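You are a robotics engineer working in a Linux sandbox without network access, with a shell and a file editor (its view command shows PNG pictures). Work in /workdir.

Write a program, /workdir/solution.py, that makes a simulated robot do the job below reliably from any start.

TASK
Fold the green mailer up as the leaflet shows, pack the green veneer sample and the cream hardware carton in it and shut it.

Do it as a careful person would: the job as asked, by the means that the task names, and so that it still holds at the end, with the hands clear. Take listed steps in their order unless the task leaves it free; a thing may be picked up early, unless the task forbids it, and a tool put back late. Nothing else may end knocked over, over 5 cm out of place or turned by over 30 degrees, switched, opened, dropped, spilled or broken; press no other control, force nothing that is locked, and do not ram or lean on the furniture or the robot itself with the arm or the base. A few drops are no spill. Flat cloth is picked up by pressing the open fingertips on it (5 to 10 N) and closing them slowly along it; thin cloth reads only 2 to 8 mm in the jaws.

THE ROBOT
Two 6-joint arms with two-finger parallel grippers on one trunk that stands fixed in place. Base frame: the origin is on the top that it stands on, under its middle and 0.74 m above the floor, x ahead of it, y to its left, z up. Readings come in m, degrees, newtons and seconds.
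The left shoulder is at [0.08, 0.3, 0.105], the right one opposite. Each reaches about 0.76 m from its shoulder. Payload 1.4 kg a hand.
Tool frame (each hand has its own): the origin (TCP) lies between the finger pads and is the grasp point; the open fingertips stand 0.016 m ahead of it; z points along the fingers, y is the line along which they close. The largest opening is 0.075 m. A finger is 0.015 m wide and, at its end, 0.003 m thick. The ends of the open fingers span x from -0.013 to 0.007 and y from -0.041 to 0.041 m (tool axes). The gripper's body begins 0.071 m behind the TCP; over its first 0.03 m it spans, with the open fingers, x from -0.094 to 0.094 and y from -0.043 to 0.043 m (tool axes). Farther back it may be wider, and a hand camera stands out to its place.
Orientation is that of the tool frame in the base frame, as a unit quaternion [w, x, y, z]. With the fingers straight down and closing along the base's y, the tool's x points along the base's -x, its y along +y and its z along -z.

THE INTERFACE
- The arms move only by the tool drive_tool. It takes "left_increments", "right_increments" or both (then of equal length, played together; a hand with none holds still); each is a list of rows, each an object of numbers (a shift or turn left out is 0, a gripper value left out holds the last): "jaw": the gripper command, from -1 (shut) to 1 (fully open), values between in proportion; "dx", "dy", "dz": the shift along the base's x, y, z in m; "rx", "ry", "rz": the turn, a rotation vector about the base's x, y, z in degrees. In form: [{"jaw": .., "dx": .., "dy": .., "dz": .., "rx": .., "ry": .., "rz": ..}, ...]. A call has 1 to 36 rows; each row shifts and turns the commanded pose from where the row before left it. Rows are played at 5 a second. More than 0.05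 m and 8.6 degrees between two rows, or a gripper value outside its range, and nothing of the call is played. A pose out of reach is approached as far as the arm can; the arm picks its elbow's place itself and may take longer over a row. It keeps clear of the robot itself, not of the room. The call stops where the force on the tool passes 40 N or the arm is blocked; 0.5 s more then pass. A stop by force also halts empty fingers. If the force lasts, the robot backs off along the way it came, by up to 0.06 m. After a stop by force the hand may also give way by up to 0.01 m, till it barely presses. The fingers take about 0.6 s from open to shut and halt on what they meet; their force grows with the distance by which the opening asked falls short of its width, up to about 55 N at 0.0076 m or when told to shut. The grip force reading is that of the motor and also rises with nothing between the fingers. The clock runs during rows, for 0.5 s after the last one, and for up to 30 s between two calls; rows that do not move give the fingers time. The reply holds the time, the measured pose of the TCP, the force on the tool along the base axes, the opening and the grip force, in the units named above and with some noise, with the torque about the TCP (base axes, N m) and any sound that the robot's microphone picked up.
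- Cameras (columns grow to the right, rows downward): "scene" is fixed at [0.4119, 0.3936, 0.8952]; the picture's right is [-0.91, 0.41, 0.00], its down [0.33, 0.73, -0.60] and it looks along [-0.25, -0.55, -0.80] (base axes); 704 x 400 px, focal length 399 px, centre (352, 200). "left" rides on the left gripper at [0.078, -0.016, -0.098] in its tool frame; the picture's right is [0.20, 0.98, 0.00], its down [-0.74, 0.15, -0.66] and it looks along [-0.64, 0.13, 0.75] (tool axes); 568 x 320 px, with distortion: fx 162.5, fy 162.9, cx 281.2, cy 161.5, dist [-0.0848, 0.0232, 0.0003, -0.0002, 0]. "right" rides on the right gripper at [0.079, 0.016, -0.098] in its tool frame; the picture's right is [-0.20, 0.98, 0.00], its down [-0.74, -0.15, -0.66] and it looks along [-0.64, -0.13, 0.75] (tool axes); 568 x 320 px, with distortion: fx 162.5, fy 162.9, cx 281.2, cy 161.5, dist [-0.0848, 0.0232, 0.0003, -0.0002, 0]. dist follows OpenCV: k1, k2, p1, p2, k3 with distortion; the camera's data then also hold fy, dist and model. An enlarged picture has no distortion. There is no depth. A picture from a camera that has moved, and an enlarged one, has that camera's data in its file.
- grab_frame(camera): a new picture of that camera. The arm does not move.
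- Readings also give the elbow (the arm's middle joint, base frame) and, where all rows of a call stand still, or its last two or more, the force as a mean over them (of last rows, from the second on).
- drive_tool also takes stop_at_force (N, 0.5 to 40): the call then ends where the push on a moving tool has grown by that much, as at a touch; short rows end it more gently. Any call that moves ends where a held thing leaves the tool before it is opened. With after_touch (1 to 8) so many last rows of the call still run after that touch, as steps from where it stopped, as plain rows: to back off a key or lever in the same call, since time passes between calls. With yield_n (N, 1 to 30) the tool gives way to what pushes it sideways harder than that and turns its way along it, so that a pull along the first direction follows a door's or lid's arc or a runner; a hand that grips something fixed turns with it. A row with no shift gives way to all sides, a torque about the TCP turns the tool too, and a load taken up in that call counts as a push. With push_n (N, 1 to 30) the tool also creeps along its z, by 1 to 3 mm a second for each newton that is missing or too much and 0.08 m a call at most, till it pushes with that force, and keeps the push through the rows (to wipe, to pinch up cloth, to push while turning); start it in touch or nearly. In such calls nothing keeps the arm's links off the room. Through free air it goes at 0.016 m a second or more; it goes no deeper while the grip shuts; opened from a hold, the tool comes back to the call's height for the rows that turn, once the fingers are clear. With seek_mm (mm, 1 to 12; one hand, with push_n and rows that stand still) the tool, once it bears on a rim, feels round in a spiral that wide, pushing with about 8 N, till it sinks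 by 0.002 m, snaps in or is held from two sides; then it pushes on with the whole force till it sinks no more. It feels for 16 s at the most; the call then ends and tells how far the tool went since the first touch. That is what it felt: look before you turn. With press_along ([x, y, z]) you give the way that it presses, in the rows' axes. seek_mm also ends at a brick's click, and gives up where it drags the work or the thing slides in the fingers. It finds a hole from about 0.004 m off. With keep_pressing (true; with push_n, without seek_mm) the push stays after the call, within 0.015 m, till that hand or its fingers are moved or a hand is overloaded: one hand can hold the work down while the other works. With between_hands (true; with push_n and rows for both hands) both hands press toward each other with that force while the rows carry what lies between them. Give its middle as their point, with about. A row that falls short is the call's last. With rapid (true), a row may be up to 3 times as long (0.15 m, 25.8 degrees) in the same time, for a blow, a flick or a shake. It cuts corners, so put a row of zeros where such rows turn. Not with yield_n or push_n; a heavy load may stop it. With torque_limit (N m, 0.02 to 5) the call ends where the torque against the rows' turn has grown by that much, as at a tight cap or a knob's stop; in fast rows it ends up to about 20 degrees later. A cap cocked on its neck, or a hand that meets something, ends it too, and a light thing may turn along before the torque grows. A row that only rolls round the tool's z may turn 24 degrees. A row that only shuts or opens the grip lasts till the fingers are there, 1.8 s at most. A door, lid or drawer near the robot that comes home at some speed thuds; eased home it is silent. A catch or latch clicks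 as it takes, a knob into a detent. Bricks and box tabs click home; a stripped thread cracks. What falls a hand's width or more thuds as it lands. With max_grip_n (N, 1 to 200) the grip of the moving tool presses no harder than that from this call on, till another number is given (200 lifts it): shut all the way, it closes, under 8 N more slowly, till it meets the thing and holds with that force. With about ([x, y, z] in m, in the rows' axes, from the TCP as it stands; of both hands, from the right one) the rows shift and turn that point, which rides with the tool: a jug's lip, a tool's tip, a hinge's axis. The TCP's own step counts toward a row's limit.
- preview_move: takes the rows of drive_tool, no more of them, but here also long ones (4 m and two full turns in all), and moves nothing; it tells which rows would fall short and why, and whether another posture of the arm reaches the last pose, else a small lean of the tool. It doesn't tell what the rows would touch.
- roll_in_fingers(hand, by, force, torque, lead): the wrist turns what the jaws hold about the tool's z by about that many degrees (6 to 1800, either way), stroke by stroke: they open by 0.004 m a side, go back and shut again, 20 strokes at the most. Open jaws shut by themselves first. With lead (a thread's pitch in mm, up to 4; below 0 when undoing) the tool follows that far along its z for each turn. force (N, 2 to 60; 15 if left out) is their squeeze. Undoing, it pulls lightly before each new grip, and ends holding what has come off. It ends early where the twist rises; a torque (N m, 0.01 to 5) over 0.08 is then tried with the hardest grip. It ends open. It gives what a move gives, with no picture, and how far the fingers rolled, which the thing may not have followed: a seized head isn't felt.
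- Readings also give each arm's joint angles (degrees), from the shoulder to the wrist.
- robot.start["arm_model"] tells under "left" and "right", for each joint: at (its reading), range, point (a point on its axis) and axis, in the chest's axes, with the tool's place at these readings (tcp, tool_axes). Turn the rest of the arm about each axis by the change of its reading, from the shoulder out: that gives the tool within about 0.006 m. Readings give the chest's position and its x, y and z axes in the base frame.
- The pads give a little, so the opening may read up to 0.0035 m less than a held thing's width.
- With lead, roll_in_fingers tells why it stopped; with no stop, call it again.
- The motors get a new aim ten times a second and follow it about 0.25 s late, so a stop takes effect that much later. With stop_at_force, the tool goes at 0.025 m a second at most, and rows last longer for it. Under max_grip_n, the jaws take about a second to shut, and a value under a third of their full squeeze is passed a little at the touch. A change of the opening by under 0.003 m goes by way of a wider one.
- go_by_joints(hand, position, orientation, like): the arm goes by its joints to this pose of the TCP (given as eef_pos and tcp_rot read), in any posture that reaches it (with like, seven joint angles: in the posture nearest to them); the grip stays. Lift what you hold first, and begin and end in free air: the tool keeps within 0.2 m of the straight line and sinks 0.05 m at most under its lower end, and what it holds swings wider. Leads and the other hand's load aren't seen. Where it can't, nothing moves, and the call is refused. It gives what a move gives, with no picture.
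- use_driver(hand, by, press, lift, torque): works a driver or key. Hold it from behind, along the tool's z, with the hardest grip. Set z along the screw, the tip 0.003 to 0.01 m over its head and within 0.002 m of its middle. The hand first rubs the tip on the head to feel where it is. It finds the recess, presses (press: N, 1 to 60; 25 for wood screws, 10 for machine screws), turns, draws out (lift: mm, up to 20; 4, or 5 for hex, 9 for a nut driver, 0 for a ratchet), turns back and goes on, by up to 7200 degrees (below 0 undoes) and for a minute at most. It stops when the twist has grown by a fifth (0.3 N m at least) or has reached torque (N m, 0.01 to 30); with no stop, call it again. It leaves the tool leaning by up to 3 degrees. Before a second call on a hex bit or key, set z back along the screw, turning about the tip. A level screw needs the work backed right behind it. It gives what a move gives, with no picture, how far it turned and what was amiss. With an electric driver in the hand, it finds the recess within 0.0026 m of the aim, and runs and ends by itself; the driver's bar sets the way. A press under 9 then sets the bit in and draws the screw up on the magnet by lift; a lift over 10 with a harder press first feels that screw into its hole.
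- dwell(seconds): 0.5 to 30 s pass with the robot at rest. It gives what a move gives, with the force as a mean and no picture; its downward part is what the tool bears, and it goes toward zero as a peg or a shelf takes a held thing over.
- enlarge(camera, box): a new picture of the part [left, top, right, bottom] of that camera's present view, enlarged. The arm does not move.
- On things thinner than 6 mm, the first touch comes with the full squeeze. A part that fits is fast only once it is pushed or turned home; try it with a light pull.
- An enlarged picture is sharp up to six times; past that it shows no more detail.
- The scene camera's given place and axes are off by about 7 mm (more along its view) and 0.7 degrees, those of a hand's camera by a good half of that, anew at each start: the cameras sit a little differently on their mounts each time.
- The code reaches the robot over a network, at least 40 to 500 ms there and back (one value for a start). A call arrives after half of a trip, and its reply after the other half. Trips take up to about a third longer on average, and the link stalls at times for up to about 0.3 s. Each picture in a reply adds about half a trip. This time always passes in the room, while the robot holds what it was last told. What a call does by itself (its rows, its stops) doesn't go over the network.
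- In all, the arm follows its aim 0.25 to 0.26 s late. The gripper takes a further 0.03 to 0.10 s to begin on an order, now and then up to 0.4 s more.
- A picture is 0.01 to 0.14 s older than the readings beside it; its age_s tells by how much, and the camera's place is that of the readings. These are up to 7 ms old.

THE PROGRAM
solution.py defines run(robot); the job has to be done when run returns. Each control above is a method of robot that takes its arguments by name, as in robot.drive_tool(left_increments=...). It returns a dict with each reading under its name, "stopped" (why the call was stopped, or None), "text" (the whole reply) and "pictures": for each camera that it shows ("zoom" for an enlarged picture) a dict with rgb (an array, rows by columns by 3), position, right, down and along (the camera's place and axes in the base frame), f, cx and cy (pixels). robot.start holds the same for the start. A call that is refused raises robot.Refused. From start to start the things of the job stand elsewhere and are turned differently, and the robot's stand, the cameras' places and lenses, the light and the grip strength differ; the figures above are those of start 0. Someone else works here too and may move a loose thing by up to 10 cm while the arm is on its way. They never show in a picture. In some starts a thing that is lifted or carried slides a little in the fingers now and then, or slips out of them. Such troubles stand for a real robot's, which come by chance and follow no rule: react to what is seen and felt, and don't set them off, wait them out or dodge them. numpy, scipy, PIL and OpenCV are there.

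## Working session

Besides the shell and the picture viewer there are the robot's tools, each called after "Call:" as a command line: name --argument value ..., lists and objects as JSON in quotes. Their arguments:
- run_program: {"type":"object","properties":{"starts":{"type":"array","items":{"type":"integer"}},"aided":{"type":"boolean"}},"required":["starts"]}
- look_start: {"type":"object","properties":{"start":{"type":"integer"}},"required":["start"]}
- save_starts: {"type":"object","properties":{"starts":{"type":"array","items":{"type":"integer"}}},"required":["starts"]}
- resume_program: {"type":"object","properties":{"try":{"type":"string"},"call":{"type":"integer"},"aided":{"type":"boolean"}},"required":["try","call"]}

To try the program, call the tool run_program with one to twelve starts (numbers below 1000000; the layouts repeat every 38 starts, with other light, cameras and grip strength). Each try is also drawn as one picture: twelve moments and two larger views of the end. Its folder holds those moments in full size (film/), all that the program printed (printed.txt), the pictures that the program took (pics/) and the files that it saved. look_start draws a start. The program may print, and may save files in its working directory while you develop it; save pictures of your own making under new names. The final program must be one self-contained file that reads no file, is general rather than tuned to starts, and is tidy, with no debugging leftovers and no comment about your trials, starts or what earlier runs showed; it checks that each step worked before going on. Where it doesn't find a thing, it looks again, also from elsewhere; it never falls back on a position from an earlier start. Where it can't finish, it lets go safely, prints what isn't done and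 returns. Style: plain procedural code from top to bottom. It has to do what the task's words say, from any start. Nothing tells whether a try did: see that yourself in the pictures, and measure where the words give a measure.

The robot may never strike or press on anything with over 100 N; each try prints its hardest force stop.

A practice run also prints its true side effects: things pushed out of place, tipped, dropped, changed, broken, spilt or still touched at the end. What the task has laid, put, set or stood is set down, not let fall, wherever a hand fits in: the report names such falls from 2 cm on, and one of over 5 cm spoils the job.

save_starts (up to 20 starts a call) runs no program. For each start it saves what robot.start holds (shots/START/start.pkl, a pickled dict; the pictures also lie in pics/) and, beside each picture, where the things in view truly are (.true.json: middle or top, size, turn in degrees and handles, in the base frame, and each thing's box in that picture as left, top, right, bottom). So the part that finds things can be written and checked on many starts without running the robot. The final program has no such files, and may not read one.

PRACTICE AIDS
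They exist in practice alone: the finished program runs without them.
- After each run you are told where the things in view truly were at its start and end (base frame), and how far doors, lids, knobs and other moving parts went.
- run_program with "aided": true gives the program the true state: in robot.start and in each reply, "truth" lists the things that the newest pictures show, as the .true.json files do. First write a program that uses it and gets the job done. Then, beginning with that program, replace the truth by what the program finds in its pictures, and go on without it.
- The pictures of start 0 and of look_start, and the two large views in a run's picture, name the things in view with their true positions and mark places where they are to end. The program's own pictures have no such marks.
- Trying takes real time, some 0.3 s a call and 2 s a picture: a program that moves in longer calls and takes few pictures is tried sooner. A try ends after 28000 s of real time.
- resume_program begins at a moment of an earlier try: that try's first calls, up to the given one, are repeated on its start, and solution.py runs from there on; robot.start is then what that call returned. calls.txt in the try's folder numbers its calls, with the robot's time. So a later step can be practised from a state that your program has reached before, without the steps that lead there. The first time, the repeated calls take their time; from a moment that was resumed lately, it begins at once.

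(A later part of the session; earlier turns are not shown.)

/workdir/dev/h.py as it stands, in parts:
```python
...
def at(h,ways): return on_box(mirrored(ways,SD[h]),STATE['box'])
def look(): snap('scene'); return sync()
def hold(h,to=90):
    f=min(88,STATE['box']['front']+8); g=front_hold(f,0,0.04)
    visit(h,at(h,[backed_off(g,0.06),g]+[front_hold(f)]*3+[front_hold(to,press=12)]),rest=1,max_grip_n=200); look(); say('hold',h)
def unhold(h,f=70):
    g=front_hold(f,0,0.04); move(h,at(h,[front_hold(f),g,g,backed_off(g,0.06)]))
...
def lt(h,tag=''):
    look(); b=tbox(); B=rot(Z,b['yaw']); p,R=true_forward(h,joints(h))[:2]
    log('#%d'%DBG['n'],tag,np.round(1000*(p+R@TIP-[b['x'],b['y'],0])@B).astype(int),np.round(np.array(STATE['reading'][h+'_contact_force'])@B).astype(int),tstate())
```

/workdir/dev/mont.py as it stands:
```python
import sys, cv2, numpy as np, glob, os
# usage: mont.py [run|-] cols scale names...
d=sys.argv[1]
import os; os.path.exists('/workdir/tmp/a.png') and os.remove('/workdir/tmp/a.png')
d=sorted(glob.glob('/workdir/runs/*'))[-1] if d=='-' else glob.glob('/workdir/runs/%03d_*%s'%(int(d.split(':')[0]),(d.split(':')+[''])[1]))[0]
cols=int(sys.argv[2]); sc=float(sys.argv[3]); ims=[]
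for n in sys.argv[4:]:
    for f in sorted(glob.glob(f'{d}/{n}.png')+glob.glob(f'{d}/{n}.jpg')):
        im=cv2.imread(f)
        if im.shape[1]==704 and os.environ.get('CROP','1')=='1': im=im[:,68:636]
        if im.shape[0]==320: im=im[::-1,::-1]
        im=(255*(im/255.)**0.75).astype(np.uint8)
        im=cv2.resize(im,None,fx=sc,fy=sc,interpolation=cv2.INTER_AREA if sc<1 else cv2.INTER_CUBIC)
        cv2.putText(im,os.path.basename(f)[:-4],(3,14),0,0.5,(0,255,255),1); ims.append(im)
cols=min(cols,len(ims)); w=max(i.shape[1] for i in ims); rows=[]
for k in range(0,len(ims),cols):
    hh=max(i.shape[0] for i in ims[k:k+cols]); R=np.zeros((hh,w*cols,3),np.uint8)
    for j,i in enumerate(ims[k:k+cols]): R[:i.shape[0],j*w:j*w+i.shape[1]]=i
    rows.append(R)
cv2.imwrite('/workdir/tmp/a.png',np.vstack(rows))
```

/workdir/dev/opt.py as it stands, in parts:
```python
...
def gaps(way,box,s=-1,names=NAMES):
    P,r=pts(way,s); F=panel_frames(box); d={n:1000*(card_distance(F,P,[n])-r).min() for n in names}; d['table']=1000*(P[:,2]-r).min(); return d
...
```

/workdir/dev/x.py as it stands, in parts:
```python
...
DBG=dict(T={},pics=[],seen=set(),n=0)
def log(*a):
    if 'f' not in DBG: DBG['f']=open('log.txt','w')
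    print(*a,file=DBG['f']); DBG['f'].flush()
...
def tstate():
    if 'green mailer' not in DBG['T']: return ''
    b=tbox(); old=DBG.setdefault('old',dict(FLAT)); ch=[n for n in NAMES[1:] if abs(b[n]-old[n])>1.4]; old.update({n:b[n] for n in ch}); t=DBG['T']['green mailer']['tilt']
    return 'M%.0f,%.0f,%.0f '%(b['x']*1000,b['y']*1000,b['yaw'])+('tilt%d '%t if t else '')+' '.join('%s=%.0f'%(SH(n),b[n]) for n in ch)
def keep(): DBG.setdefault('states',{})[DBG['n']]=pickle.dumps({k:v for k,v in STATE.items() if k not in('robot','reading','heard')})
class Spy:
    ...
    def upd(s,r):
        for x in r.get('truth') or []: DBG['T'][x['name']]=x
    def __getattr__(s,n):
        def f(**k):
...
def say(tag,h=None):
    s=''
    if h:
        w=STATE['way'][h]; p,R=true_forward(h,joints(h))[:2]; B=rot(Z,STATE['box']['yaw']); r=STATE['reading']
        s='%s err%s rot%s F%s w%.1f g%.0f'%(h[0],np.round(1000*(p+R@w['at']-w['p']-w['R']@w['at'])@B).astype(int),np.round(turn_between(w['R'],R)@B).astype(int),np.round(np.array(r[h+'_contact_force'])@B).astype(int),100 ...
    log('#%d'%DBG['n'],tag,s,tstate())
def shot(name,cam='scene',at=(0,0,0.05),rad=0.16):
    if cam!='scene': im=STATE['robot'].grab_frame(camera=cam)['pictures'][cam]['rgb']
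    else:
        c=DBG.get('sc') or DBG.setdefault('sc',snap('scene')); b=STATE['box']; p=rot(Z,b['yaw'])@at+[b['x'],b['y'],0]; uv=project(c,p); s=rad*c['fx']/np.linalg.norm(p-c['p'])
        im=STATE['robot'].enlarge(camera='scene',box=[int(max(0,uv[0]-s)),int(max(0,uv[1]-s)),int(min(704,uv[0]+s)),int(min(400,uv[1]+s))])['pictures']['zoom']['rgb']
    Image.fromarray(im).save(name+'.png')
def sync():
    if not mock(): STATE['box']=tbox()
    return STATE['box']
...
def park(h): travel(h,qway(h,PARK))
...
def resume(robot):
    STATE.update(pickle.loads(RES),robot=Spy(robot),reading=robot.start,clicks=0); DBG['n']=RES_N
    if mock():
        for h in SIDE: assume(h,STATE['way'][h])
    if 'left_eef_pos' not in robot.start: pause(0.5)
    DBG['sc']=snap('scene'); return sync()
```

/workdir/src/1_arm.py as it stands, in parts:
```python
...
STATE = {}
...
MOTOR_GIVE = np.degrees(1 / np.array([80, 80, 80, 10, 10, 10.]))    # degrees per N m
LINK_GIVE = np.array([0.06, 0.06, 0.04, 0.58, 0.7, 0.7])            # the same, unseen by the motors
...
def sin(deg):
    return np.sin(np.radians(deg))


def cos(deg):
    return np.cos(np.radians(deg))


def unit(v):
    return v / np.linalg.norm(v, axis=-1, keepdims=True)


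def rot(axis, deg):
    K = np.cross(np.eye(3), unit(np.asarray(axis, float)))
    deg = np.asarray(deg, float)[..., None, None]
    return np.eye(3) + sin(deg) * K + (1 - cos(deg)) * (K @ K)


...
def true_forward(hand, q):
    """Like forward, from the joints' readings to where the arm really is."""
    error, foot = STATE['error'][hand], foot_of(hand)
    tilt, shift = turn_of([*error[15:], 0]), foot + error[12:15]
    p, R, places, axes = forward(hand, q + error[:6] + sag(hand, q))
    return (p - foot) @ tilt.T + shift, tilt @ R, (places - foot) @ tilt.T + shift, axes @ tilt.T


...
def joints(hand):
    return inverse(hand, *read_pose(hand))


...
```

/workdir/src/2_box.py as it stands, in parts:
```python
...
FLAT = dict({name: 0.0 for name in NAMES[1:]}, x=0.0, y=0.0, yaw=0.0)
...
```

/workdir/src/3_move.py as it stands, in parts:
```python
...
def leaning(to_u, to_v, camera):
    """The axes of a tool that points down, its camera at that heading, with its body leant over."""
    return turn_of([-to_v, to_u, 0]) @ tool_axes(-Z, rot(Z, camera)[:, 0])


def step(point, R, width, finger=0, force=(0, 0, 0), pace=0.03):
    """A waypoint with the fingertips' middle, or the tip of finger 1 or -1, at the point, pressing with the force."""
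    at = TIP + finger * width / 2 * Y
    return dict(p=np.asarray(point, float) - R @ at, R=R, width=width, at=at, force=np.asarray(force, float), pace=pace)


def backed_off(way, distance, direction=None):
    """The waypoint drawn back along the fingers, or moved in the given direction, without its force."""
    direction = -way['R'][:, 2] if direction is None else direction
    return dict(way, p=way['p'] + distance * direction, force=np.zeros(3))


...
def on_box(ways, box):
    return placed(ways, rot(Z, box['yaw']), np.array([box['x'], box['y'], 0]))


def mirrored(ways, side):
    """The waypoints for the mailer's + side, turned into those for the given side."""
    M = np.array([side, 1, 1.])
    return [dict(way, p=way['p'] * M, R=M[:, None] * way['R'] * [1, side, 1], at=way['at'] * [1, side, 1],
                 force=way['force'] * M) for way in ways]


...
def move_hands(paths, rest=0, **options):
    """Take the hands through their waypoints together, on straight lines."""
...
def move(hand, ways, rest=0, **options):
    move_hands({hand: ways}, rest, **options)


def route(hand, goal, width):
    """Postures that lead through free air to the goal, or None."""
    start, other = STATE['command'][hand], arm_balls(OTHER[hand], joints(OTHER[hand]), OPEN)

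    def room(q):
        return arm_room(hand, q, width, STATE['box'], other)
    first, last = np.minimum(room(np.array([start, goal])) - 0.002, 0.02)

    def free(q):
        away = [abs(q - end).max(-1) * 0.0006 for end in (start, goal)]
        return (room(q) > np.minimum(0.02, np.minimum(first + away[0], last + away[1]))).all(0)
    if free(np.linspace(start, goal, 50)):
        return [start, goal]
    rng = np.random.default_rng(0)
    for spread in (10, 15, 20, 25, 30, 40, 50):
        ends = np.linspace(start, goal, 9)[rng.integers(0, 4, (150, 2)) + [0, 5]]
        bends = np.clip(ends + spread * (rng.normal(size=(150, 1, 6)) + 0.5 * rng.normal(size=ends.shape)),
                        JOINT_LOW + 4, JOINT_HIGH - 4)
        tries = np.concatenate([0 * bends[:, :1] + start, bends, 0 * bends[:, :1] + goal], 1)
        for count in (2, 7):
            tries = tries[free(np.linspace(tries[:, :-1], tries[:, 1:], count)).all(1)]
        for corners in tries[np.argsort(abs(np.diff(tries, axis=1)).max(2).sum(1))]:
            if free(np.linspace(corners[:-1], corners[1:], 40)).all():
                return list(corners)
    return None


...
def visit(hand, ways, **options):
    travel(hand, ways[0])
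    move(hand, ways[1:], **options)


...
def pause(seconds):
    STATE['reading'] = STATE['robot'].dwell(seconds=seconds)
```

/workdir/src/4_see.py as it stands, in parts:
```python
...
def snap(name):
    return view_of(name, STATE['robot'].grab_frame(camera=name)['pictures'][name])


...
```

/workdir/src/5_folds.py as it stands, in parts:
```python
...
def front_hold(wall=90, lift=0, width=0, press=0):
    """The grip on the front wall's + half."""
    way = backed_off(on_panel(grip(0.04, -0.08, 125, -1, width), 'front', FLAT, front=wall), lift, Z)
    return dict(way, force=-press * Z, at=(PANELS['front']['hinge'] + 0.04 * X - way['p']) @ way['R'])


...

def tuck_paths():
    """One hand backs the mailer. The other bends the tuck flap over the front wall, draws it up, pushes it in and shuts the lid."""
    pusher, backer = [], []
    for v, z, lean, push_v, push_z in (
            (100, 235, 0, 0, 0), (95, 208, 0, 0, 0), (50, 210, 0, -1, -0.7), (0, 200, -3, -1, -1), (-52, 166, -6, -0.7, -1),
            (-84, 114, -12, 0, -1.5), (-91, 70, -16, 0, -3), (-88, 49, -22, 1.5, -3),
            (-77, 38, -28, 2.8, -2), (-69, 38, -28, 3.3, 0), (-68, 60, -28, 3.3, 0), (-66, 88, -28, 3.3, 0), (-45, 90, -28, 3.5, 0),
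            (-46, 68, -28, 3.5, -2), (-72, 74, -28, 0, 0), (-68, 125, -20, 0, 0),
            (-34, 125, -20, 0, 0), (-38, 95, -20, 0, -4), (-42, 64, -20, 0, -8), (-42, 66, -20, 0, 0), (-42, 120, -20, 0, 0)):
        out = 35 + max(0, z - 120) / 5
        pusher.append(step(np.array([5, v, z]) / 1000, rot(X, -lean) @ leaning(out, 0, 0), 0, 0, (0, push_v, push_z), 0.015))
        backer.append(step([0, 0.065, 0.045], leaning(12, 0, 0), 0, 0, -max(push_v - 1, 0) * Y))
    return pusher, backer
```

```bash
cd /workdir && cat dev/x1.py dev/x2.py dev/x2b.py dev/x3.py dev/lib.py dev/opt.py dev/mock.py; for r in 044 046 047; do echo "## $r"; sed -n '/^def main/,$p' runs/${r}_start26/solution.py; done
```

```text
def main(robot):
    begin(robot,**CAL); park('left'); h='right'
    for n in range(5):
      snap(h); say('off'); box=sync()
      if box['front']>38: break
      with tr(h):
        H=np.array([-0.03,-0.0565,0]); ways=pinch_lift_path(H,-Y,0.0608*cos(box['front']),-X,55)
        visit(h,on_box(ways[:-4],box),max_grip_n=22); say('top',h)
        move(h,on_box(ways[-4:],box))
    with tr(h):
      box=sync(); ax=lambda t:tool_axes(-Y*sin(t)-Z*cos(t),-X); f=np.sign(ax(0)[:,1]@Y); heel=H+[0,0.004,0.003]
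      move(h,on_box([step(heel+0.05*Z,ax(0),0.06,f),step(heel+0.008*Z,ax(0),0.06,f),step(heel,ax(0),0.06,f,-12*Z,pace=0.005)],box),max_grip_n=22); say('heel',h)
      for w in (0.04,0.02,0.003):
        move(h,on_box([step(heel,ax(0),w,f,-12*Z,pace=0.005)],box)); say(w,h)
      for t in (30,58):
        move(h,on_box([step(H+0.0015*Z-0.009*ax(t)[:,2],ax(t),0,0,-4*Z,0.02)],box),max_grip_n=200); say(t,h)
      shot('b')
      move(h,on_box([step(H+0.0015*Z-0.011*ax(-6)[:,2],ax(-6),w,pace=0.02) for w in (0,0.04)],box),rest=2); say('open',h)
      move(h,[backed_off(STATE['way'][h],0.08)])
    park(h); shot('c'); say('parked'); box=sync()
    P=poses_through((box['x'],box['y'],box['yaw']),(0.3,0,box['yaw']-10),(0.3,0,-60),(0.21,0,-90)); h,n=slide(P); log(h,n,len(P)); park(h); shot('e',rad=0.3); box=sync(); say(''); h='left'
    for n in range(3):
      with tr(h):
        box=sync(); ways=pinch_lift_path(np.array([-0.106,0.0565,0]),Y,0.0555*cos(box['back']),-X,50)
        visit(h,on_box(ways[:-4],box),max_grip_n=22); shot(f'f{n}',h); say('top',h)
        move(h,on_box(ways[-4:-2]+[dict(ways[-2],width=ways[0]['width']),dict(ways[-1],width=ways[0]['width'])],box)); shot(f'g{n}'); say('off')
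      if tbox()['back']>14: break
def main(robot):
    begin(robot,**CAL,box=dict(x=.27,y=-.016,yaw=-87,front=65))
    box=sync(); H=lambda t,z=0,w=0:dict(backed_off(on_panel(grip(0.03,-0.078,112,-1),'front',box,front=t),z,Z),width=w)
    visit('right',[backed_off(H(78,0,0.06),0.06),H(78,0,0.06),H(70),H(70),H(70)]); box=dict(box,x=.25,y=-.02,yaw=-90)
    W=lambda t,w,a=-17:on_panel(grip(-0.105,0.175,a,-1),'wing-',box,back=t,**{'wing-':w})
    U,V=rot(Z,box['yaw']).T[:2]; g=backed_off(W(0,28),1,0.038*Z-0.015*V); pre=dict(backed_off(W(0,30,0),1,-0.08*U+0.04*Z-0.015*V),width=OPEN)
    travel('left',pre)
    for z in (0.12,0.145,0.17):
        move('right',[H(52,z)],rest=3); shot('a',rad=0.25); say('lifted','right')
        move('left',[dict(g,width=OPEN)]); shot('b','left')
        move('left',[g],rest=2); say('gripped','left')
        if opening('left')>0.001: break
        move('left',[dict(g,width=OPEN),pre])
    for t,f in ((24,80),(50,90),(75,90),(100,75),(120,65),(128,65),(70,65)):
        move_hands({'left':[W(t,28-28*t/125)],'right':[H(f)]}); snap('scene'); say(t,'left')
        if t==120: shot('c',rad=0.25)
    g=dict(W(65,8),width=0.06); move('left',[g,g,backed_off(g,0.06)]); sync(); park('left'); shot('d',rad=0.25); say('done')
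def main(robot):
    begin(robot,**CAL,box=dict(x=.25,y=-.02,yaw=-90,front=65))
    box=dict(FLAT,x=.25,y=-.02,yaw=-90); H=lambda t,z=0,w=0:dict(backed_off(on_panel(grip(0.03,-0.078,112,-1),'front',box,front=t),z,Z),width=w)
    W=lambda t,w,F=0,lid=0:on_panel(dict(grip(-0.105,0.17,-17,-1),force=F*Z),'wing-',box,back=t,lid=lid,**{'wing-':w})
    V=rot(Z,box['yaw'])[:,1]
    if hasattr(robot,'rep'): travel('right',H(52,.12)); travel('left',backed_off(W(0,28),.038,Z))
    for h in SIDE: STATE['way'][h]['width']=0
    move_hands({'left':[W(18,25)],'right':[H(68)]}); say('down','left')
    P=on_box([step([0.03,-0.025,CARD+0.002],on_panel(grip(0,0,112,-1),'front',FLAT,front=65)['R'],0,force=-16*Z,pace=0.01)],box)[0]
    move('right',[H(68,0,0.025),H(68,0,0.025),backed_off(H(68,0,0.025),0.06),backed_off(P,0.08),backed_off(P,0.018,Z),backed_off(P,0.002,Z),P],rest=2); say('press','right')
    snap('scene'); b=sync(); box=dict(box,x=b['x'],y=b['y'],yaw=b['yaw'])
    def W2(t,w,F,wd=0.03):
        R=grip(0,0,-17,-1)['R']; return on_panel(step([-0.1,0.173,0],R,wd,-np.sign(R[2,1]),F*Z,0.02),'wing-',box,back=t,**{'wing-':w})
    for t,w,F in ((20,25,0),(45,20,1.5),(70,12,1.5),(95,5,1.5),(118,0,1.5),(126,0,2),(134,0,2),(60,5,0)):
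        move('left',[W2(t,w,F)]); snap('scene'); say(t,'left')
        if t==134: shot('c',rad=0.25)
    g=W2(52,5,0,0.06); move('left',[g,g,backed_off(g,0.06)]); sync(); park('left'); shot('d',rad=0.25); say('done')
def main(robot):
    DBG['n']=63; begin(robot,**CAL,box=dict(x=.24,y=-.018,yaw=-91,front=60,back=63))
    box=dict(FLAT,x=.25,y=-.02,yaw=-90)
    def W2(t,w,F,a,wd=0.03):
        R=grip(0,0,a,-1)['R']; return on_panel(step([-0.1,0.173,0],R,wd,-np.sign(R[2,1]),F*Z,0.02),'wing-',box,back=t,**{'wing-':w})
    assume('right',on_box(press_path(),box)[-1]); assume('left',W2(118,0,1.5,-17))
    box=dict(FLAT,x=.24,y=-.018,yaw=-91)
    for t,w,F,a in ((124,0,2,-35),(132,0,2,-45),(95,8,0,-30),(60,15,0,-17)):
        move('left',[W2(t,w,F,a)]); snap('scene'); say(t,'left')
    g=W2(55,15,0,-17,0.06); move('left',[g,g,backed_off(g,0.07)]); snap('scene'); box=sync(); say('back')
    for h,s in (('left',-1),('right',1)):
        if s==1:
            move('right',on_box(press_path()[2::-1],box)); park('right'); visit('left',on_box(mirrored(press_path(),-1),box)); say('press','left')
        for wall in ('front','back'):
            with tr(h):
                ways=on_box(mirrored(ear_path(wall,box[wall]),s),box)
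                visit(h,ways[:-2]); shot(f'a{s}{wall}'); say(wall,h); move(h,ways[-2:]); snap('scene'); box=sync(); say('off')
    park('right'); move('left',on_box(mirrored(press_path(),-1)[2::-1],box)); park('left'); shot('d',rad=0.25); say('done')
import glob as _g
for _f in sorted(_g.glob('/workdir/src/*.py'))+['/workdir/dev/x.py']: exec(compile(open(_f).read(),_f,'exec'))
STATE.update(error={h:ERROR_GUESS for h in SIDE},command={},way={},mount={},heard='',obstacles=np.zeros((0,4)),doubt={n:[0.01]*3+[4]*3 for n in('left','right','scene')})
def grid(xs,ys,ws): return np.stack(np.meshgrid(xs,ys,ws,indexing='ij'),-1)
def scan(h,ways,G,w=0):
    """min(joint room, arm room mm+5) of box-frame ways over pose grid G"""
    p=np.array([a['p'] for a in ways]); R=np.array([a['R'] for a in ways]); g=G.reshape(-1,3); B=rot(Z,g[:,2])[:,None]
    q=inverse(h,(B@p[...,None])[...,0]+np.c_[g[:,:2],0*g[:,0]][:,None],B@R); m=joint_room(q).min(1); ok=m>0
    if ok.any(): m[ok]=np.minimum(m[ok],1000*arm_room(h,q[ok],w).min(1)+5)
    return m.reshape(G.shape[:-1])
def show(S,G):
    for j in range(G.shape[1])[::-1]: print('%5.2f'%G[0,j,0,1],' | '.join(''.join('.' if v<3 else str(min(9,int(v//3))) for v in S[i,j]) for i in range(G.shape[0])))
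exec(open('/workdir/dev/lib.py').read())
from functools import lru_cache
from scipy.optimize import differential_evolution
def seg(a,b,d=4): a,b=np.array(a,float),np.array(b,float); return np.linspace(a,b,max(2,int(np.linalg.norm(b-a)/d)+1))
@lru_cache(99)
def cloud(w,s=-1):
    """balls in the tool frame, mm"""
    P=[]
    for z in (16,13,10,6,2,-2,-6,-10,-15,-20,-25,-30,-35,-40,-45,-50,-57):
        x0=np.interp(-z,[-16,0,20,37,47,51],[-4,-19,-38,-55,-75,-95]); t=np.interp(-z,[-16,0,12,20,35,50,58],[3,4.5,7,10,16,22,24])
        for sg in(1,-1):
            for y in ((w/2+t,) if w<3 else (w/2,w/2+t)): P.append(seg((x0,sg*y,z),(8,sg*y,z),5 if z>-12 else 9))
    for z in(-58,-72,-86):
        c=[(-96,-44,z),(8,-44,z),(8,44,z),(-96,44,z)]
        for a,b in zip(c,c[1:]+c[:1]): P.append(seg(a,b,9))
    P=np.vstack(P); P=np.c_[P,0*P[:,0]]
    B=[(-44,0,-100,29),(-44,0,-125,29),(-80,0,-95,18),(-44,0,-166,42),(85,-16*s,-108,17)]+[(*p,5) for p in seg((-15,0,-122),(70,-16*s,-112),10)]
    return np.vstack([P,B])/1000
def pts(way,s=-1):
    c=cloud(round(way['width']*1000),s); return way['p']+c[:,:3]@way['R'].T,c[:,3]
def gaps(way,box,s=-1,names=NAMES):
    P,r=pts(way,s); F=panel_frames(box); d={n:1000*(card_distance(F,P,[n])-r).min() for n in names}; d['table']=1000*(P[:,2]-r).min(); return d
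def touch(way,box,name,s=-1,face=-1):
    """shift the way along the panel's normal till the hand just touches its outer (face -1) side; returns way, contact (flat mm), shift"""
    R,t=panel_frames(box)[name]; P,r=pts(way,s); f=(P-t)@R; ins=(beyond_outline(name,f)<r+0.001); depth=np.where(ins,-face*(f[:,2]-CARD/2)+CARD/2+r,-9); i=depth.argmax()
    return dict(way,p=way['p']+face*depth[i]*R[:,2]),1000*f[i,:2],1000*depth[i]
def fine(ways,boxes,n=3):
    W,B=[ways[0]],[boxes[0]]
    for a,b,c,d in zip(ways,ways[1:],boxes,boxes[1:]):
        for s in np.linspace(0,1,n+1)[1:]: W.append(between(a,b,s)); B.append({k:c[k]+(d[k]-c[k])*s for k in c})
    return W,B
def reach(h,ways,pose,other=None):
    b=dict(zip(('x','y','yaw'),pose)); w=on_box(ways,b); q=inverse(h,np.array([a['p'] for a in w]),np.array([a['R'] for a in w])); j=joint_room(q).min()
    o=None if other is None else arm_balls(OTHER[h],postures(OTHER[h],on_box([other],b))[0],0)
    return min(j,1000*arm_room(h,q,0,None,o).min()+5) if j>-10 else j
def tip(way): return np.round(1000*(way['p']+way['R']@TIP)).astype(int)
def optimise(f,bounds,it=25,pop=8,seed=0):
    r=differential_evolution(lambda x:-f(x),bounds,maxiter=it,popsize=pop,seed=seed,polish=False,tol=0); return np.round(r.x)
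def soft(v): v=np.minimum(np.array(v,float),30); return v.min()+0.15*v.mean()
A=(.24,0,-90)
def why(h,way,pose,other=None):
    b=dict(zip(('x','y','yaw'),pose)); w=on_box([way],b)[0]; q=inverse(h,w['p'],w['R']); m=np.minimum(q-JOINT_LOW,JOINT_HIGH-q); B=arm_balls(h,q,way['width'])
    L=[(m.min(),'J%d'%(m.argmin()+1))]
    def pair(a,b,n,k=0): d=1000*(np.linalg.norm(a[:,None,:3]-b[:,:3],axis=2)-a[:,3:]-b[:,3]); L.append((d.min()+k,n+'%d,%d'%np.unravel_index(d.argmin(),d.shape)))
    pair(B[:15],B[15:20],'own',15); pair(B,POST,'post',5); pair(B[:15],np.array([[*foot_of(h)[:2],0.03,0.045]]),'foot',5); L.append((1000*(B[10:,2]-B[10:,3]).min()+5,'table'))
    if other is not None: pair(B,arm_balls(OTHER[h],postures(OTHER[h],on_box([other],b))[0],0),'oth')
    return '%d%s'%min(L)
"""kinematic stand-in: python3 dev/mock.py START [file]"""
import sys,os,pickle,json,numpy as np,time
from scipy.spatial.transform import Rotation as Ro
K={}; exec(open('/workdir/dev/kin.py').read(),K)
class Mock:
    class Refused(Exception): pass
    def __init__(s,n):
        s.start=pickle.load(open(f'/workdir/shots/{n}/start.pkl','rb')); s.start['truth']=json.load(open(f'/workdir/shots/{n}/pics/000_scene.true.json'))['things']
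        s.P={h:(np.array(s.start[h+'_eef_pos']),Ro.from_quat(s.start[h+'_tcp_rot'],scalar_first=True).as_matrix()) for h in('left','right')}; s.w={'left':.075,'right':.075}; s.t=0; s.calls=0
    def rep(s,text=''):
        s.calls+=1; r=dict(time=s.t,stopped=None,text=text,truth=s.start['truth'],pictures={})
        for h,(p,R) in s.P.items():
            r.update({h+'_eef_pos':list(p),h+'_tcp_rot':list(Ro.from_matrix(R).as_quat(scalar_first=True)),h+'_contact_force':[0,0,0],h+'_mean force':[0,0,0],h+'_moment':[0,0,0],h+'_width':s.w[h],h+'_grip_force':0,h+'_joint angles':list(np.insert(K['ik'](h,p,R)[0],2,0))})
        return r
    def go_by_joints(s,hand,position,orientation,like): s.P[hand]=(np.array(position),Ro.from_quat(orientation,scalar_first=True).as_matrix()); return s.rep()
    def dwell(s,seconds): s.t+=seconds; return s.rep()
    def drive_tool(s,**k):
        text=''
        for h in s.P:
            rows=k.get(h+'_increments')
            if rows is None: continue
            assert 1<=len(rows)<=36
            for i,d in enumerate(rows):
                t=np.array([d.get(a,0) for a in('dx','dy','dz')]); w=np.array([d.get(a,0) for a in('rx','ry','rz')])
                if np.linalg.norm(t)>0.05 or np.linalg.norm(w)>8.6: raise s.Refused(f'row too long {t} {w}')
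                p,R=s.P[h]; p=p+t; R=Ro.from_rotvec(w,degrees=True).as_matrix()@R; q,m=K['ik'](h,p,R)
                if m<-1: text=f'{h} hand out of reach {np.round(q)}'; break
                s.P[h]=(p,R)
                if 'jaw' in d: s.w[h]=(d['jaw']+1)*.0375
            s.t+=len(rows)*.2+.5
        return s.rep(text)
    def grab_frame(s,camera): return dict(pictures={camera:s.start['pictures'][camera]},truth=s.start['truth'])
    def enlarge(s,camera,box): return dict(pictures={'zoom':s.start['pictures'][camera]},truth=s.start['truth'])
if __name__=='__main__':
    os.makedirs('/workdir/tmp/mock',exist_ok=True); src=open(sys.argv[2] if len(sys.argv)>2 else '/workdir/solution.py').read(); os.chdir('/workdir/tmp/mock')
    g={}; exec(compile(src,'/workdir/solution.py','exec'),g); m=Mock(int(sys.argv[1])); t=time.time(); g['run'](m); print('mock: sim %.0f s, %d calls, cpu %.1f s'%(m.t,m.calls,time.time()-t))
## 044
def main(robot):
    resume(robot); unhold('left'); park('left'); look(); hold('right',70); shift('right',.255,-.005,-102,f=70); pre('left')
    for f in (70,80,88): move('right',at('right',[front_hold(f,press=8)]),rest=1); look(); say('C')
    if mock() or STATE['box']['outer-']<40: pre('left')
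    unhold('right',62); park('right'); look(); hold('left',66); shift('left',.255,.005,-76,f=64)
    h='right'; pre(h); unhold('left',60); look(); ehold('left','front'); ways=at(h,side_path()); move(h,ways[4:7]); look(); say('6',h)
    move('left',at('left',[ear_hold('front',88,press=10)])); move(h,ways[7:8]); look(); say('7',h); unehold('left','front'); look(); say('alone',h)
    ehold('left','back'); move('left',at('left',[ear_hold('back',89,press=10)])); look(); say('back up','left'); ways=at(h,side_path())
    move(h,ways[8:],rest=2); tips(h,'shut'); g=dict(ways[-1],width=0.03); move(h,[g,g,backed_off(g,0.08)]); look()
    ways=at(h,seat_path()); visit(h,ways); look(); say('seated',h); unehold('left','back'); look(); say('free'); park('left')
## 046
def main(robot):
    resume(robot); hold('right',88); shift('right',.255,-.005,-104,f=88); h='left'; ways=at(h,side_path())
    visit(h,at(h,[under_flap((150,10,135),45),under_flap((130,15,120),45)]+[under_flap((132,66,120),45,(0,3,0))]*3+[under_flap((150,10,135),45)])); look(); say('flat')
    visit(h,at(h,[under_flap((225,-20,75),40)])+ways[3:7]); tips(h,'6'); move(h,ways[7:],rest=2); tips(h,'shut'); g=dict(ways[-1],width=0.03); move(h,[g,g,backed_off(g,0.08)]); look()
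    visit(h,at(h,seat_path())); look(); say('seated',h); assert mock() or STATE['clicks']; shift('right',.25,0,-90,f=88)
    ear('left','wing'); unhold('right',88); park('right'); look(); hold('left',88); ear('right','wing'); unhold('left',88); park('left'); park('right'); look(); shot('a')
    pack('green veneer sample',.003); pack('cream hardware carton',.019); shot('b'); say('all in')
    P=lid_path(); two=lambda W:move_hands({h:at(h,W) for h in SIDE})
    for h in SIDE: travel(h,at(h,P)[0])
    two(P[1:3]); look(); say('wings','right'); two(P[3:-2]); look(); say('lid','right'); shot('c'); two(P[-2:]); look(); say('off')
## 047
def main(robot):
    resume(robot); unhold('right',88); park('right'); park('left'); look()
    pack('green veneer sample',.003); pack('cream hardware carton',.019); shot('b')
    hold('right',88); shift('right',.25,0,-94,f=88); wing('left'); unhold('right',88); park('right'); look(); hold('left',88); shift('left',.25,0,-86,f=88); wing('right'); shot('a')
```

```bash
cd /workdir && ls runs/050_start26 runs/050_start26/pics | head -80 | tr '\n' ' '; python3 - <<'E'
import pickle
P=pickle.load(open('/workdir/runs/050_start26/pics.pkl','rb'))
for n,c,p,r,T in P: print(n,T['green mailer']['centre'],T['green mailer']['tilt'],T['green mailer lid']['now'],T['green mailer tuck flap']['now'],T['green mailer lid'].get('centre'))
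print(T['green mailer'],T['cream hardware carton'])
E
python3 dev/mont.py - 4 0.6 a6 a11 a13 b
```

```text
runs/050_start26: a11.png a13.png a6.png b.png calls.txt film film.png log.txt pics pics.pkl printed.txt solution.py states.pkl  runs/050_start26/pics: 337_scene.json 337_scene.png 338_scene.json 338_scene.png 341_scene.json 341_scene.png 344_scene.json 344_scene.png 347_scene.json 347_scene.png 349_scene.json 349_scene.png 351_scene.json 351_scene.png 353_scene.json 353_scene.png 355_scene.json 355_scene.png 357_scene.json 357_scene.png 358_zoom.json 358_zoom.png 362_scene.json 362_scene.png 364_scene.json 364_scene.png 366_scene.json 366_scene.png 368_scene.json 368_scene.png 370_scene.json 370_scene.png 371_zoom.json 371_zoom.png 373_scene.json 373_scene.png 375_scene.json 375_scene.png 376_zoom.json 376_zoom.png 378_scene.json 378_scene.png 380_scene.json 380_scene.png 382_scene.json 382_scene.png 384_scene.json 384_scene.png 386_scene.json 386_scene.png 388_scene.json 388_scene.png 390_scene.json 390_scene.png 395_zoom.json 395_zoom.png 278 [0.247, 0.002, 0.002] 0 1.8 -0.7 [0.299, 0.005, 0.117]
281 [0.248, 0.002, 0.002] 0 0.5 -0.7 [0.314, 0.007, 0.117]
284 [0.248, 0.002, 0.002] 0 0.5 -0.7 [0.314, 0.007, 0.117]
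287 [0.248, 0.002, 0.002] 0 0.5 -0.7 [0.314, 0.007, 0.117]
289 [0.247, 0.002, 0.003] 2 10.9 2.6 [0.301, 0.006, 0.12]
291 [0.247, 0.002, 0.007] 6 15.4 3.8 [0.275, 0.004, 0.124]
293 [0.244, 0.002, 0.018] 17 29.7 1.6 [0.239, 0.002, 0.129]
295 [0.244, 0.002, 0.018] 17 60.9 1.6 [0.222, -0.006, 0.093]
297 [0.244, 0.002, 0.018] 17 88.0 0.6 [0.213, -0.008, 0.063]
298 [0.213, -0.008, 0.002] 0 88.0 0.6 [0.213, -0.008, 0.063]
302 [0.224, 0.004, 0.002] 0 88.1 -0.1 [0.224, 0.004, 0.063]
304 [0.238, 0.013, 0.002] 0 88.1 -0.4 [0.239, 0.013, 0.063]
306 [0.244, 0.013, 0.002] 0 88.1 -0.5 [0.244, 0.013, 0.063]
308 [0.243, 0.01, 0.002] 0 87.8 -0.5 [0.243, 0.01, 0.063]
310 [0.243, 0.01, 0.002] 0 74.4 -0.5 [0.245, 0.011, 0.076]
311 [0.243, 0.01, 0.002] 0 74.4 -0.5 [0.245, 0.011, 0.076]
313 [0.243, 0.01, 0.002] 0 68.9 -0.5 [0.246, 0.011, 0.081]
315 [0.243, 0.01, 0.002] 0 84.4 -0.5 [0.243, 0.01, 0.067]
316 [0.243, 0.01, 0.002] 0 84.4 -0.5 [0.243, 0.01, 0.067]
318 [0.241, 0.01, 0.002] 0 84.6 -0.5 [0.241, 0.01, 0.066]
320 [0.241, 0.01, 0.002] 0 64.2 -0.5 [0.246, 0.011, 0.085]
322 [0.245, 0.011, 0.002] 0 58.9 -0.5 [0.252, 0.012, 0.09]
324 [0.245, 0.011, 0.002] 0 81.3 -0.5 [0.246, 0.011, 0.07]
326 [0.245, 0.011, 0.002] 0 88.2 -1.3 [0.245, 0.011, 0.063]
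328 [0.249, 0.016, 0.002] 0 88.1 -1.2 [0.249, 0.016, 0.063]
330 [0.249, 0.016, 0.002] 0 63.1 -1.2 [0.254, 0.017, 0.086]
335 [0.249, 0.016, 0.002] 0 55.6 -1.2 [0.258, 0.017, 0.093]
{'name': 'green mailer', 'centre': [0.249, 0.016, 0.002], 'size': [0.196, 0.113, 0.003], 'yaw': -80.0, 'tilt': 0, 'foot_top_z': [0.0, 0.003]} {'name': 'cream hardware carton', 'centre': [0.242, -0.002, 0.033], 'size': [0.095, 0.048, 0.017], 'yaw': -87.0, 'tilt': 6, 'foot_top_z': [0.022, 0.044]}
```

View /workdir/tmp/a.png

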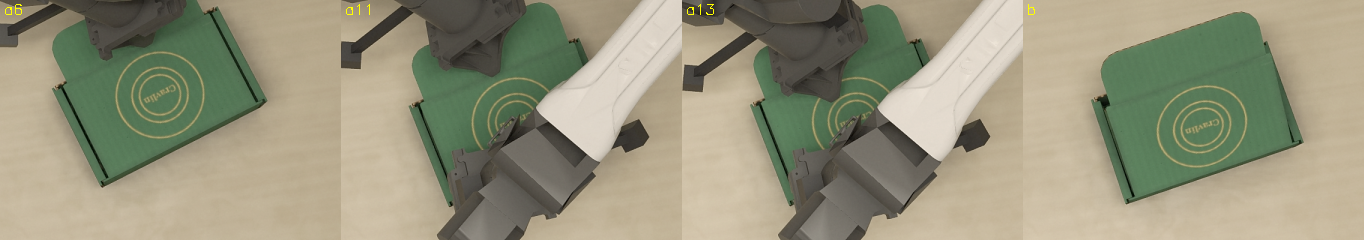

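```bash
cd /workdir && python3 - <<'E'
import re
s=open('src/5_folds.py').read()
s=s[:s.index('def tuck_paths')]+'''def in_front(v, z, lean, push_v=0, push_z=0):
    """Shut fingers on the mailer's middle line (mm), leant out to the + side and by lean toward the lid."""
    axes = rot(X, -lean) @ leaning(35 + max(0, z - 120) / 5, 0, 0)
    return step(np.array([5, v, z]) / 1000, axes, 0, 0, (0, push_v, push_z), 0.015)


def lid_path():
    """The fingers go behind the straight tuck flap and bring the lid down."""
    return [in_front(100, 235, 0), in_front(95, 208, 0)] + [
        in_front(58 - 145 * sin(a) + 5 * cos(a), 62.5 + 145 * cos(a) + 5 * sin(a), -a / 6, -cos(a), -sin(a))
        for a in (0, 15, 30, 45, 60, 75, 90)]


def lid_press():
    press = step([0.02, 0.025, 0.066], leaning(25, 10, 0), 0, 0, -9 * Z, 0.01)
    return [dict(backed_off(press, 0.05, Z), pace=0.03), backed_off(press, 0.008, Z), press, press]


def backer(push=0):
    return step([0, 0.064, 0.045], leaning(12, 0, 0), 0, 0, -push * Y, 0.015)


def tuck_path():
    """The fingers bend the tuck flap over the front wall, draw it up, push it in and press the lid down."""
    return [in_front(*numbers) for numbers in (
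        (-90, 70, -16, 0, -3), (-87, 49, -22, 1.5, -3.5), (-76, 37, -28, 3, -2), (-67, 33, -28, 3.5, 0), (-79, 36, -28, 0.5, 0),
        (-68, 33, -28, 2.5, 0), (-66, 60, -28, 2.5, 0), (-60, 96, -28, 2.5, 0), (-41, 95, -28, 3, 0), (-50, 69, -28, 3, -1),
        (-76, 74, -28), (-70, 125, -20), (-34, 125, -20), (-38, 95, -20, 0, -4), (-42, 64, -20, 0, -8), (-42, 66, -20), (-42, 120, -20))]


'''
open('src/5_folds.py','w').write(s)
s=open('dev/x.py').read()
s=s.replace("""        for x in r.get('truth') or []: DBG['T'][x['name']]=x
""","""        L=r.get('truth') or []
        for x in L: DBG['T'][x['name']]=x
        if L: DBG['stale']='green mailer' not in [x['name'] for x in L]
""").replace("+('tilt%d '%t if t else '')","+('STALE ' if DBG.get('stale') else '')+('tilt%d '%t if t else '')")
open('dev/x.py','w').write(s)
s=open('dev/h.py').read()
s=s.replace("def look(): snap('scene'); return sync()","""def look():
    snap('scene')
    if DBG.get('stale'): shot('z',rad=.13)
    return sync()""")
open('dev/h.py','w').write(s)
E
cat > dev/x4.py <<'E'
def main(robot):
    resume(robot); h,o='right','left'
    P=at(h,lid_path()); visit(h,P[:5]); lt(h,'30'); unhold(o,88); lt(h,'free'); park(o); move(h,P[5:]); lt(h,'down')
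    K=at(o,lid_press()); visit(o,K); lt(h,'pressed'); P=at(h,tuck_path())
    for i in range(5): move(h,P[i:i+1]); lt(h,i)
    move(o,K[1::-1]); look(); out=backed_off(backer(),.05,unit(Y+2*Z)); visit(o,at(o,[out,backer()])); lt(h,'backer'); P=at(h,tuck_path()); b=dict(STATE['box'])
    for i in range(5,len(P)):
        move_hands({h:P[i:i+1],o:on_box(mirrored([backer(1.5*(i<10))],-1),b)}); lt(h,i)
        if i in(7,9): shot('a%d'%i,rad=.13)
    move(o,at(o,[out])); park(o); park(h); pause(20); shot('b',rad=.13); say('end')
E
./rs 50 281; ./mo 26 dev/res.py dev/h.py dev/x4.py; cat > tmp/t.py <<'E'
exec(open('/workdir/dev/opt.py').read())
B=dict(FLAT,front=88,back=88,**{n+s:a for s in '+-' for n,a in (('outer',90),('top',93),('inner',86),('front ear',90),('back ear',90),('wing',86))})
for L in (20,30,40,50): print(L,[{k:round(v) for k,v in gaps(backed_off(front_hold(88,0,w),d),dict(B,lid=L),names=['lid','tuck','wing+']).items()} for w,d in((0,0),(.04,.06))])
E
python3 tmp/t.py
```

```text
mock: sim 87 s, 33 calls, cpu 1.5 s
20 [{'lid': 42, 'tuck': 37, 'wing+': 3, 'table': 19}, {'lid': 42, 'tuck': 27, 'wing+': 7, 'table': 67}]
30 [{'lid': 24, 'tuck': 14, 'wing+': -1, 'table': 19}, {'lid': 24, 'tuck': 0, 'wing+': 3, 'table': 67}]
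40 [{'lid': 7, 'tuck': -1, 'wing+': -1, 'table': 19}, {'lid': 8, 'tuck': -1, 'wing+': -1, 'table': 67}]
50 [{'lid': -1, 'tuck': -21, 'wing+': -1, 'table': 19}, {'lid': 1, 'tuck': -1, 'wing+': -1, 'table': 67}]
```

```bash
cd /workdir && python3 - <<'E'
s=open('src/5_folds.py').read()
a=s.index('def lid_path'); b=s.index('def lid_press')
s=s[:a]+'''def lid_path():
    """The fingers go behind the straight tuck flap and stroke the lid down, which keeps the mailer from tipping."""
    return [in_front(100, 235, 0), in_front(95, 218, 0)] + [
        in_front(58 - r * sin(a) + 5 * cos(a), 62.5 + r * cos(a) + 5 * sin(a), -a / 6, sin(a) - cos(a), -sin(a) - cos(a))
        for a, r in ((0, 154), (15, 143), (30, 133), (45, 126), (60, 122), (75, 120), (90, 120))]


'''+s[b:]
s=s.replace("        (-90, 70, -16, 0, -3), (-87,","        (-70, 80, -16), (-90, 78, -16), (-90, 66, -16, 0, -3), (-87,")
open('src/5_folds.py','w').write(s)
E
cat > dev/x4.py <<'E'
def main(robot):
    resume(robot); h,o='right','left'
    P=at(h,lid_path()); visit(h,P[:4]); lt(h,'15'); move(h,P[4:5]); lt(h,'30'); move(h,P[5:]); lt(h,'down')
    K=at(o,lid_press()); visit(o,K); lt(h,'pressed'); P=at(h,tuck_path()); move(h,P[:2]); P=P[2:]
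    for i in range(5): move(h,P[i:i+1]); lt(h,i)
    move(o,K[1::-1]); look(); out=backed_off(backer(),.05,unit(Y+2*Z)); visit(o,at(o,[out,backer()])); lt(h,'backer'); P=at(h,tuck_path())[2:]; b=dict(STATE['box'])
    for i in range(5,len(P)):
        move_hands({h:P[i:i+1],o:on_box(mirrored([backer(1.5*(i<10))],-1),b)}); lt(h,i)
        if i in(7,9): shot('a%d'%i,rad=.13)
    move(o,at(o,[out])); park(o); park(h); pause(20); shot('b',rad=.13); say('end')
E
./rs 50 285; ./mo 26 dev/res.py dev/h.py dev/x4.py
```

```text
mock: sim 79 s, 33 calls, cpu 1.1 s
```

Call:
resume_program --try "050_start26" --call 285 --aided true

```text
start 26: the program ran to its end; ended at 689 s after 58 calls; force stops 0; side effects: none; picture: runs/051_start26/film.png
truly, at the start (base frame, m): green mailer middle [0.246, -0.018, 0.002], turned 49.0 degrees; green veneer sample middle [0.312, -0.277, 0.008], turned -155.0 degrees; green mailer inside top [0.243, -0.016, 0.003], turned 49.0 degrees; cream hardware carton middle [0.254, 0.339, 0.009], turned 5.0 degrees; green mailer right inner wall middle [0.373, 0.131, 0.002], turned to 0.0 degrees (shut 90.0, open 0.0); green mailer right wall top middle [0.352, 0.105, 0.002], turned to 0.0 degrees (shut 90.0, open 0.0); green mailer left front ear middle [0.233, -0.165, 0.002], turned to -0.0 degrees (shut 90.0, open 0.0); green mailer right back ear middle [0.259, 0.128, 0.002], turned to 0.0 degrees (shut 90.0, open 0.0); green mailer right outer wall middle [0.33, 0.08, 0.002], turned to -0.0 degrees (shut 90.0, open 0.0); green mailer front wall middle [0.312, -0.075, 0.002], turned to 0.0 degrees (shut 90.0, open 0.0); green mailer right lid wing middle [0.186, 0.177, 0.002], turned to 0.0 degrees (shut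 90.0, open 0.0); green mailer right front ear middle [0.389, 0.017, 0.002], turned to -0.0 degrees (shut 90.0, open 0.0); green mailer left outer wall middle [0.162, -0.116, 0.002], turned to -0.0 degrees (shut 90.0, open 0.0); green mailer left wall top middle [0.14, -0.142, 0.002], turned to 0.0 degrees (shut 90.0, open 0.0); green mailer left inner wall middle [0.118, -0.167, 0.002], turned to 0.0 degrees (shut 90.0, open 0.0); green mailer back wall middle [0.18, 0.038, 0.002], turned to -0.0 degrees (shut 90.0, open 0.0)
truly, at the end (base frame, m): green mailer middle [0.247, 0.03, 0.002], turned -87.0 degrees; green mailer left wall top middle [0.242, 0.125, 0.062], turned to 93.4 degrees (shut 90.0, open 0.0); green mailer left lid wing middle [0.239, 0.117, 0.075], turned to 88.2 degrees (shut 90.0, open 0.0); green mailer left outer wall middle [0.242, 0.128, 0.032], turned to 89.6 degrees (shut 90.0, open 0.0); green mailer left inner wall middle [0.243, 0.121, 0.032], turned to 85.9 degrees (shut 90.0, open 0.0); green mailer right wall top middle [0.252, -0.065, 0.062], turned to 93.7 degrees (shut 90.0, open 0.0); green mailer right lid wing middle [0.249, -0.058, 0.075], turned to 88.2 degrees (shut 90.0, open 0.0); green mailer right outer wall middle [0.253, -0.069, 0.032], turned to 89.6 degrees (shut 90.0, open 0.0); green mailer lid middle [0.257, 0.03, 0.093], turned to 54.8 degrees (shut 90.0, open 0.0); green mailer right inner wall middle [0.252, -0.062, 0.032], turned to 85.6 degrees (shut 90.0, open 0.0); green mailer tuck flap middle [0.185, 0.026, 0.128], turned to 25.3 degrees (shut 90.0, open 0.0); green mailer back wall middle [0.303, 0.033, 0.032], turned to 91.2 degrees (shut 90.0, open 0.0); green mailer front wall middle [0.192,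 0.027, 0.032], turned to 91.2 degrees (shut 90.0, open 0.0)
truly, parts that move: green mailer right inner wall turns from 90 (shut) to 0 (open) degrees: 0 at the start, 0 to 86.8 on the way, 85.6 at the end; green mailer right wall top turns from 90 (shut) to 0 (open) degrees: 0 at the start, 0 to 93.8 on the way, 93.7 at the end; green mailer left front ear turns from 90 (shut) to 0 (open) degrees: -0 at the start, -0 to -0 on the way, -0 at the end; green mailer right back ear turns from 90 (shut) to 0 (open) degrees: 0 at the start, 0 to 0 on the way, 0 at the end; green mailer right outer wall turns from 90 (shut) to 0 (open) degrees: -0 at the start, -0 to 89.6 on the way, 89.6 at the end; green mailer front wall turns from 90 (shut) to 0 (open) degrees: 0 at the start, 0 to 91.4 on the way, 91.2 at the end; green mailer right lid wing turns from 90 (shut) to 0 (open) degrees: 0 at the start, 0 to 88.9 on the way, 88.2 at the end; green mailer right front ear turns from 90 (shut) to 0 (open) degrees: -0 at the start, -0 to -0 on the way, -0 at the end
```

```bash
cd /workdir && ./lg; python3 dev/mont.py - 3 0.6 a7 a9 b
```

```text
== 051_start26
#289 15 [5 27 204] [-1 3 3] M248,2,-86 F=88 B=89 L=15 T=4 o+=90 t+=93 i+=87 fe+=90 be+=90 w+=84 o-=90 t-=94 i-=86 fe-=90 be-=90 w-=87
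#291 30 [6 1 183] [0 1 2] M248,3,-86 B=91 L=24
#293 down [21 -31 79] [-2 1 2] M228,25,-86 L=82 T=6 w+=89 w-=89
#296 pressed [29 -36 71] [0 0 2] M228,25,-86 L=88
#299 0 [11 -91 65] [0 -1 5] M228,25,-86 T=12
#301 1 [11 -85 52] [3 -4 9] M228,25,-86 F=90 T=37
#303 2 [11 -78 44] [6 -7 12] M228,25,-86 L=86 T=56
#305 3 [11 -76 45] [6 -7 7] M237,29,-88 T=58
#307 4 [8 -85 46] [1 -1 3] M237,29,-88 T=47
#312 backer [8 -86 46] [1 0 4] M238,29,-88 
#314 5 [5 -80 45] [1 -4 4] M249,32,-92 tilt1 T=53
#316 6 [3 -78 61] [0 -2 2] M249,29,-89 tilt1 T=38
#318 7 [4 -65 98] [0 -2 0] M247,30,-87 L=72 T=31
#321 8 [5 -48 102] [0 -3 3] M248,30,-87 T=29
#323 9 [4 -53 77] [0 -1 2] M248,30,-87 L=85
#326 10 [3 -81 76] [0 0 0] M246,30,-87 L=81
#328 11 [4 -78 123] [0 0 -1] M246,30,-87 L=60
#330 12 [7 -45 124] [0 0 0] M246,30,-87 
#332 13 [12 -55 84] [0 -1 2] M246,29,-87 L=81
#334 14 [17 -58 66] [7 -5 18] M246,29,-87 L=87 T=26
#336 15 [8 -54 72] [4 -1 4] M247,30,-87 
#338 16 [6 -50 118] [1 0 -1] M247,30,-87 L=63
#343 end M247,30,-87 L=55
```

```bash
cd /workdir && python3 - <<'E'
s=open('src/3_move.py').read()
a=s.index('def route(')
s=s[:a]+'''def lacking_force(hand):
    """The further force that would bring the hand the rest of the way to its waypoint."""
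    way = STATE['way'][hand]
    p, R, places, axes = true_forward(hand, joints(hand))
    point = p + R @ way['at']
    J = np.cross(axes, point - places)
    miss = way['p'] + way['R'] @ way['at'] - point + J.T @ (np.radians(LINK_GIVE) * (J @ way['force']))
    return np.linalg.solve(J.T * np.radians(MOTOR_GIVE) @ J + 0.0005 * np.eye(3), miss)


def insist(paths, most=5):
    """Take the hands through their waypoints one by one, adding up to that much force where they fall short."""
    extra = {hand: np.zeros(3) for hand in paths}
    for goals in zip(*paths.values()):
        move_hands({hand: [dict(way, force=way['force'] + extra[hand])] for hand, way in zip(paths, goals)})
        for hand in paths:
            extra[hand] = np.clip(extra[hand] + lacking_force(hand), -most, most)


'''+s[a:]
open('src/3_move.py','w').write(s)
s=open('src/5_folds.py').read()
a=s.index('def lid_press')
s=s[:a]+'''def backer(push=0):
    return step([0, 0.063, 0.025], leaning(12, 6, 0), 0, 0, -push * Y, 0.015)


def on_tuck(lid, tuck, lever, push, along=0):
    """The fingertips on the tuck flap, that far from its hinge (mm), pushing square to it and along it."""
    a, b = lid + 90, lid + tuck + 90
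    v = 56.5 + 109.5 * cos(a) + lever * cos(b) + 4.5 * sin(b)
    z = 62.5 + 109.5 * sin(a) + lever * sin(b) - 4.5 * cos(b)
    return in_front(v, z, -16 - min(tuck, 60) / 5, -push * sin(b) - along * cos(b), push * cos(b) - along * sin(b))


def tuck_path():
    """The fingers bend the tuck flap over the front wall, draw it up, push it in and take it down."""
    return [on_tuck(*numbers) for numbers in (
        (88, 0, 44, 2, 1), (88, 20, 42, 4, 2), (88, 45, 40, 4.3, 1), (88, 65, 39, 4.5), (87, 80, 38, 4.5), (76, 86, 38, 4.5),
        (66, 90, 38, 4.5), (57, 95, 38, 4.5), (56, 105, 38, 4.5), (56, 115, 38, 4.5), (61, 115, 38, 4.5), (68, 110, 38, 4, -1))]


def shut_path():
    return [in_front(*numbers) for numbers in ((-72, 72, -28), (-70, 125, -20), (-34, 125, -20), (-38, 95, -20, 0, -4),
                                               (-42, 64, -20, 0, -8), (-42, 66, -20), (-42, 120, -20))]


'''
open('src/5_folds.py','w').write(s)
E
cat > dev/x4.py <<'E'
_mh=move_hands
def main(robot):
    global move_hands
    resume(robot); h,o='right','left'
    P=at(h,lid_path()); visit(h,P[:5]); lt(h,'30')
    for w in P[5:]: move(h,[w]); lt(h)
    out=backed_off(backer(),.06,unit(Y+3*Z)); visit(o,at(o,[out,backer()])); lt(h,'backer'); T=tuck_path()
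    move(h,[backed_off(STATE['way'][h],.01,Z)]+at(h,[backed_off(T[0],.015,Z)]))
    def mh(p): _mh(p); lt(h); B=rot(Z,STATE['box']['yaw']); log('   ff',*[np.round(w[-1]['force']@B,1) for w in p.values()])
    move_hands=mh; insist({h:at(h,T),o:at(o,[backer(w['force'][1]) for w in T])}); move_hands=_mh; shot('a',rad=.13)
    S=at(h,shut_path()); move_hands({h:S[:1],o:at(o,[backer()])}); lt(h,'off'); move(h,S[1:-2]); lt(h,'shut'); move(h,S[-2:])
    move(o,at(o,[out])); park(o); park(h); pause(20); shot('b',rad=.13); say('end')
E
./mo 26 dev/res.py dev/h.py dev/x4.py
```

```text
mock: sim 69 s, 30 calls, cpu 0.7 s
```

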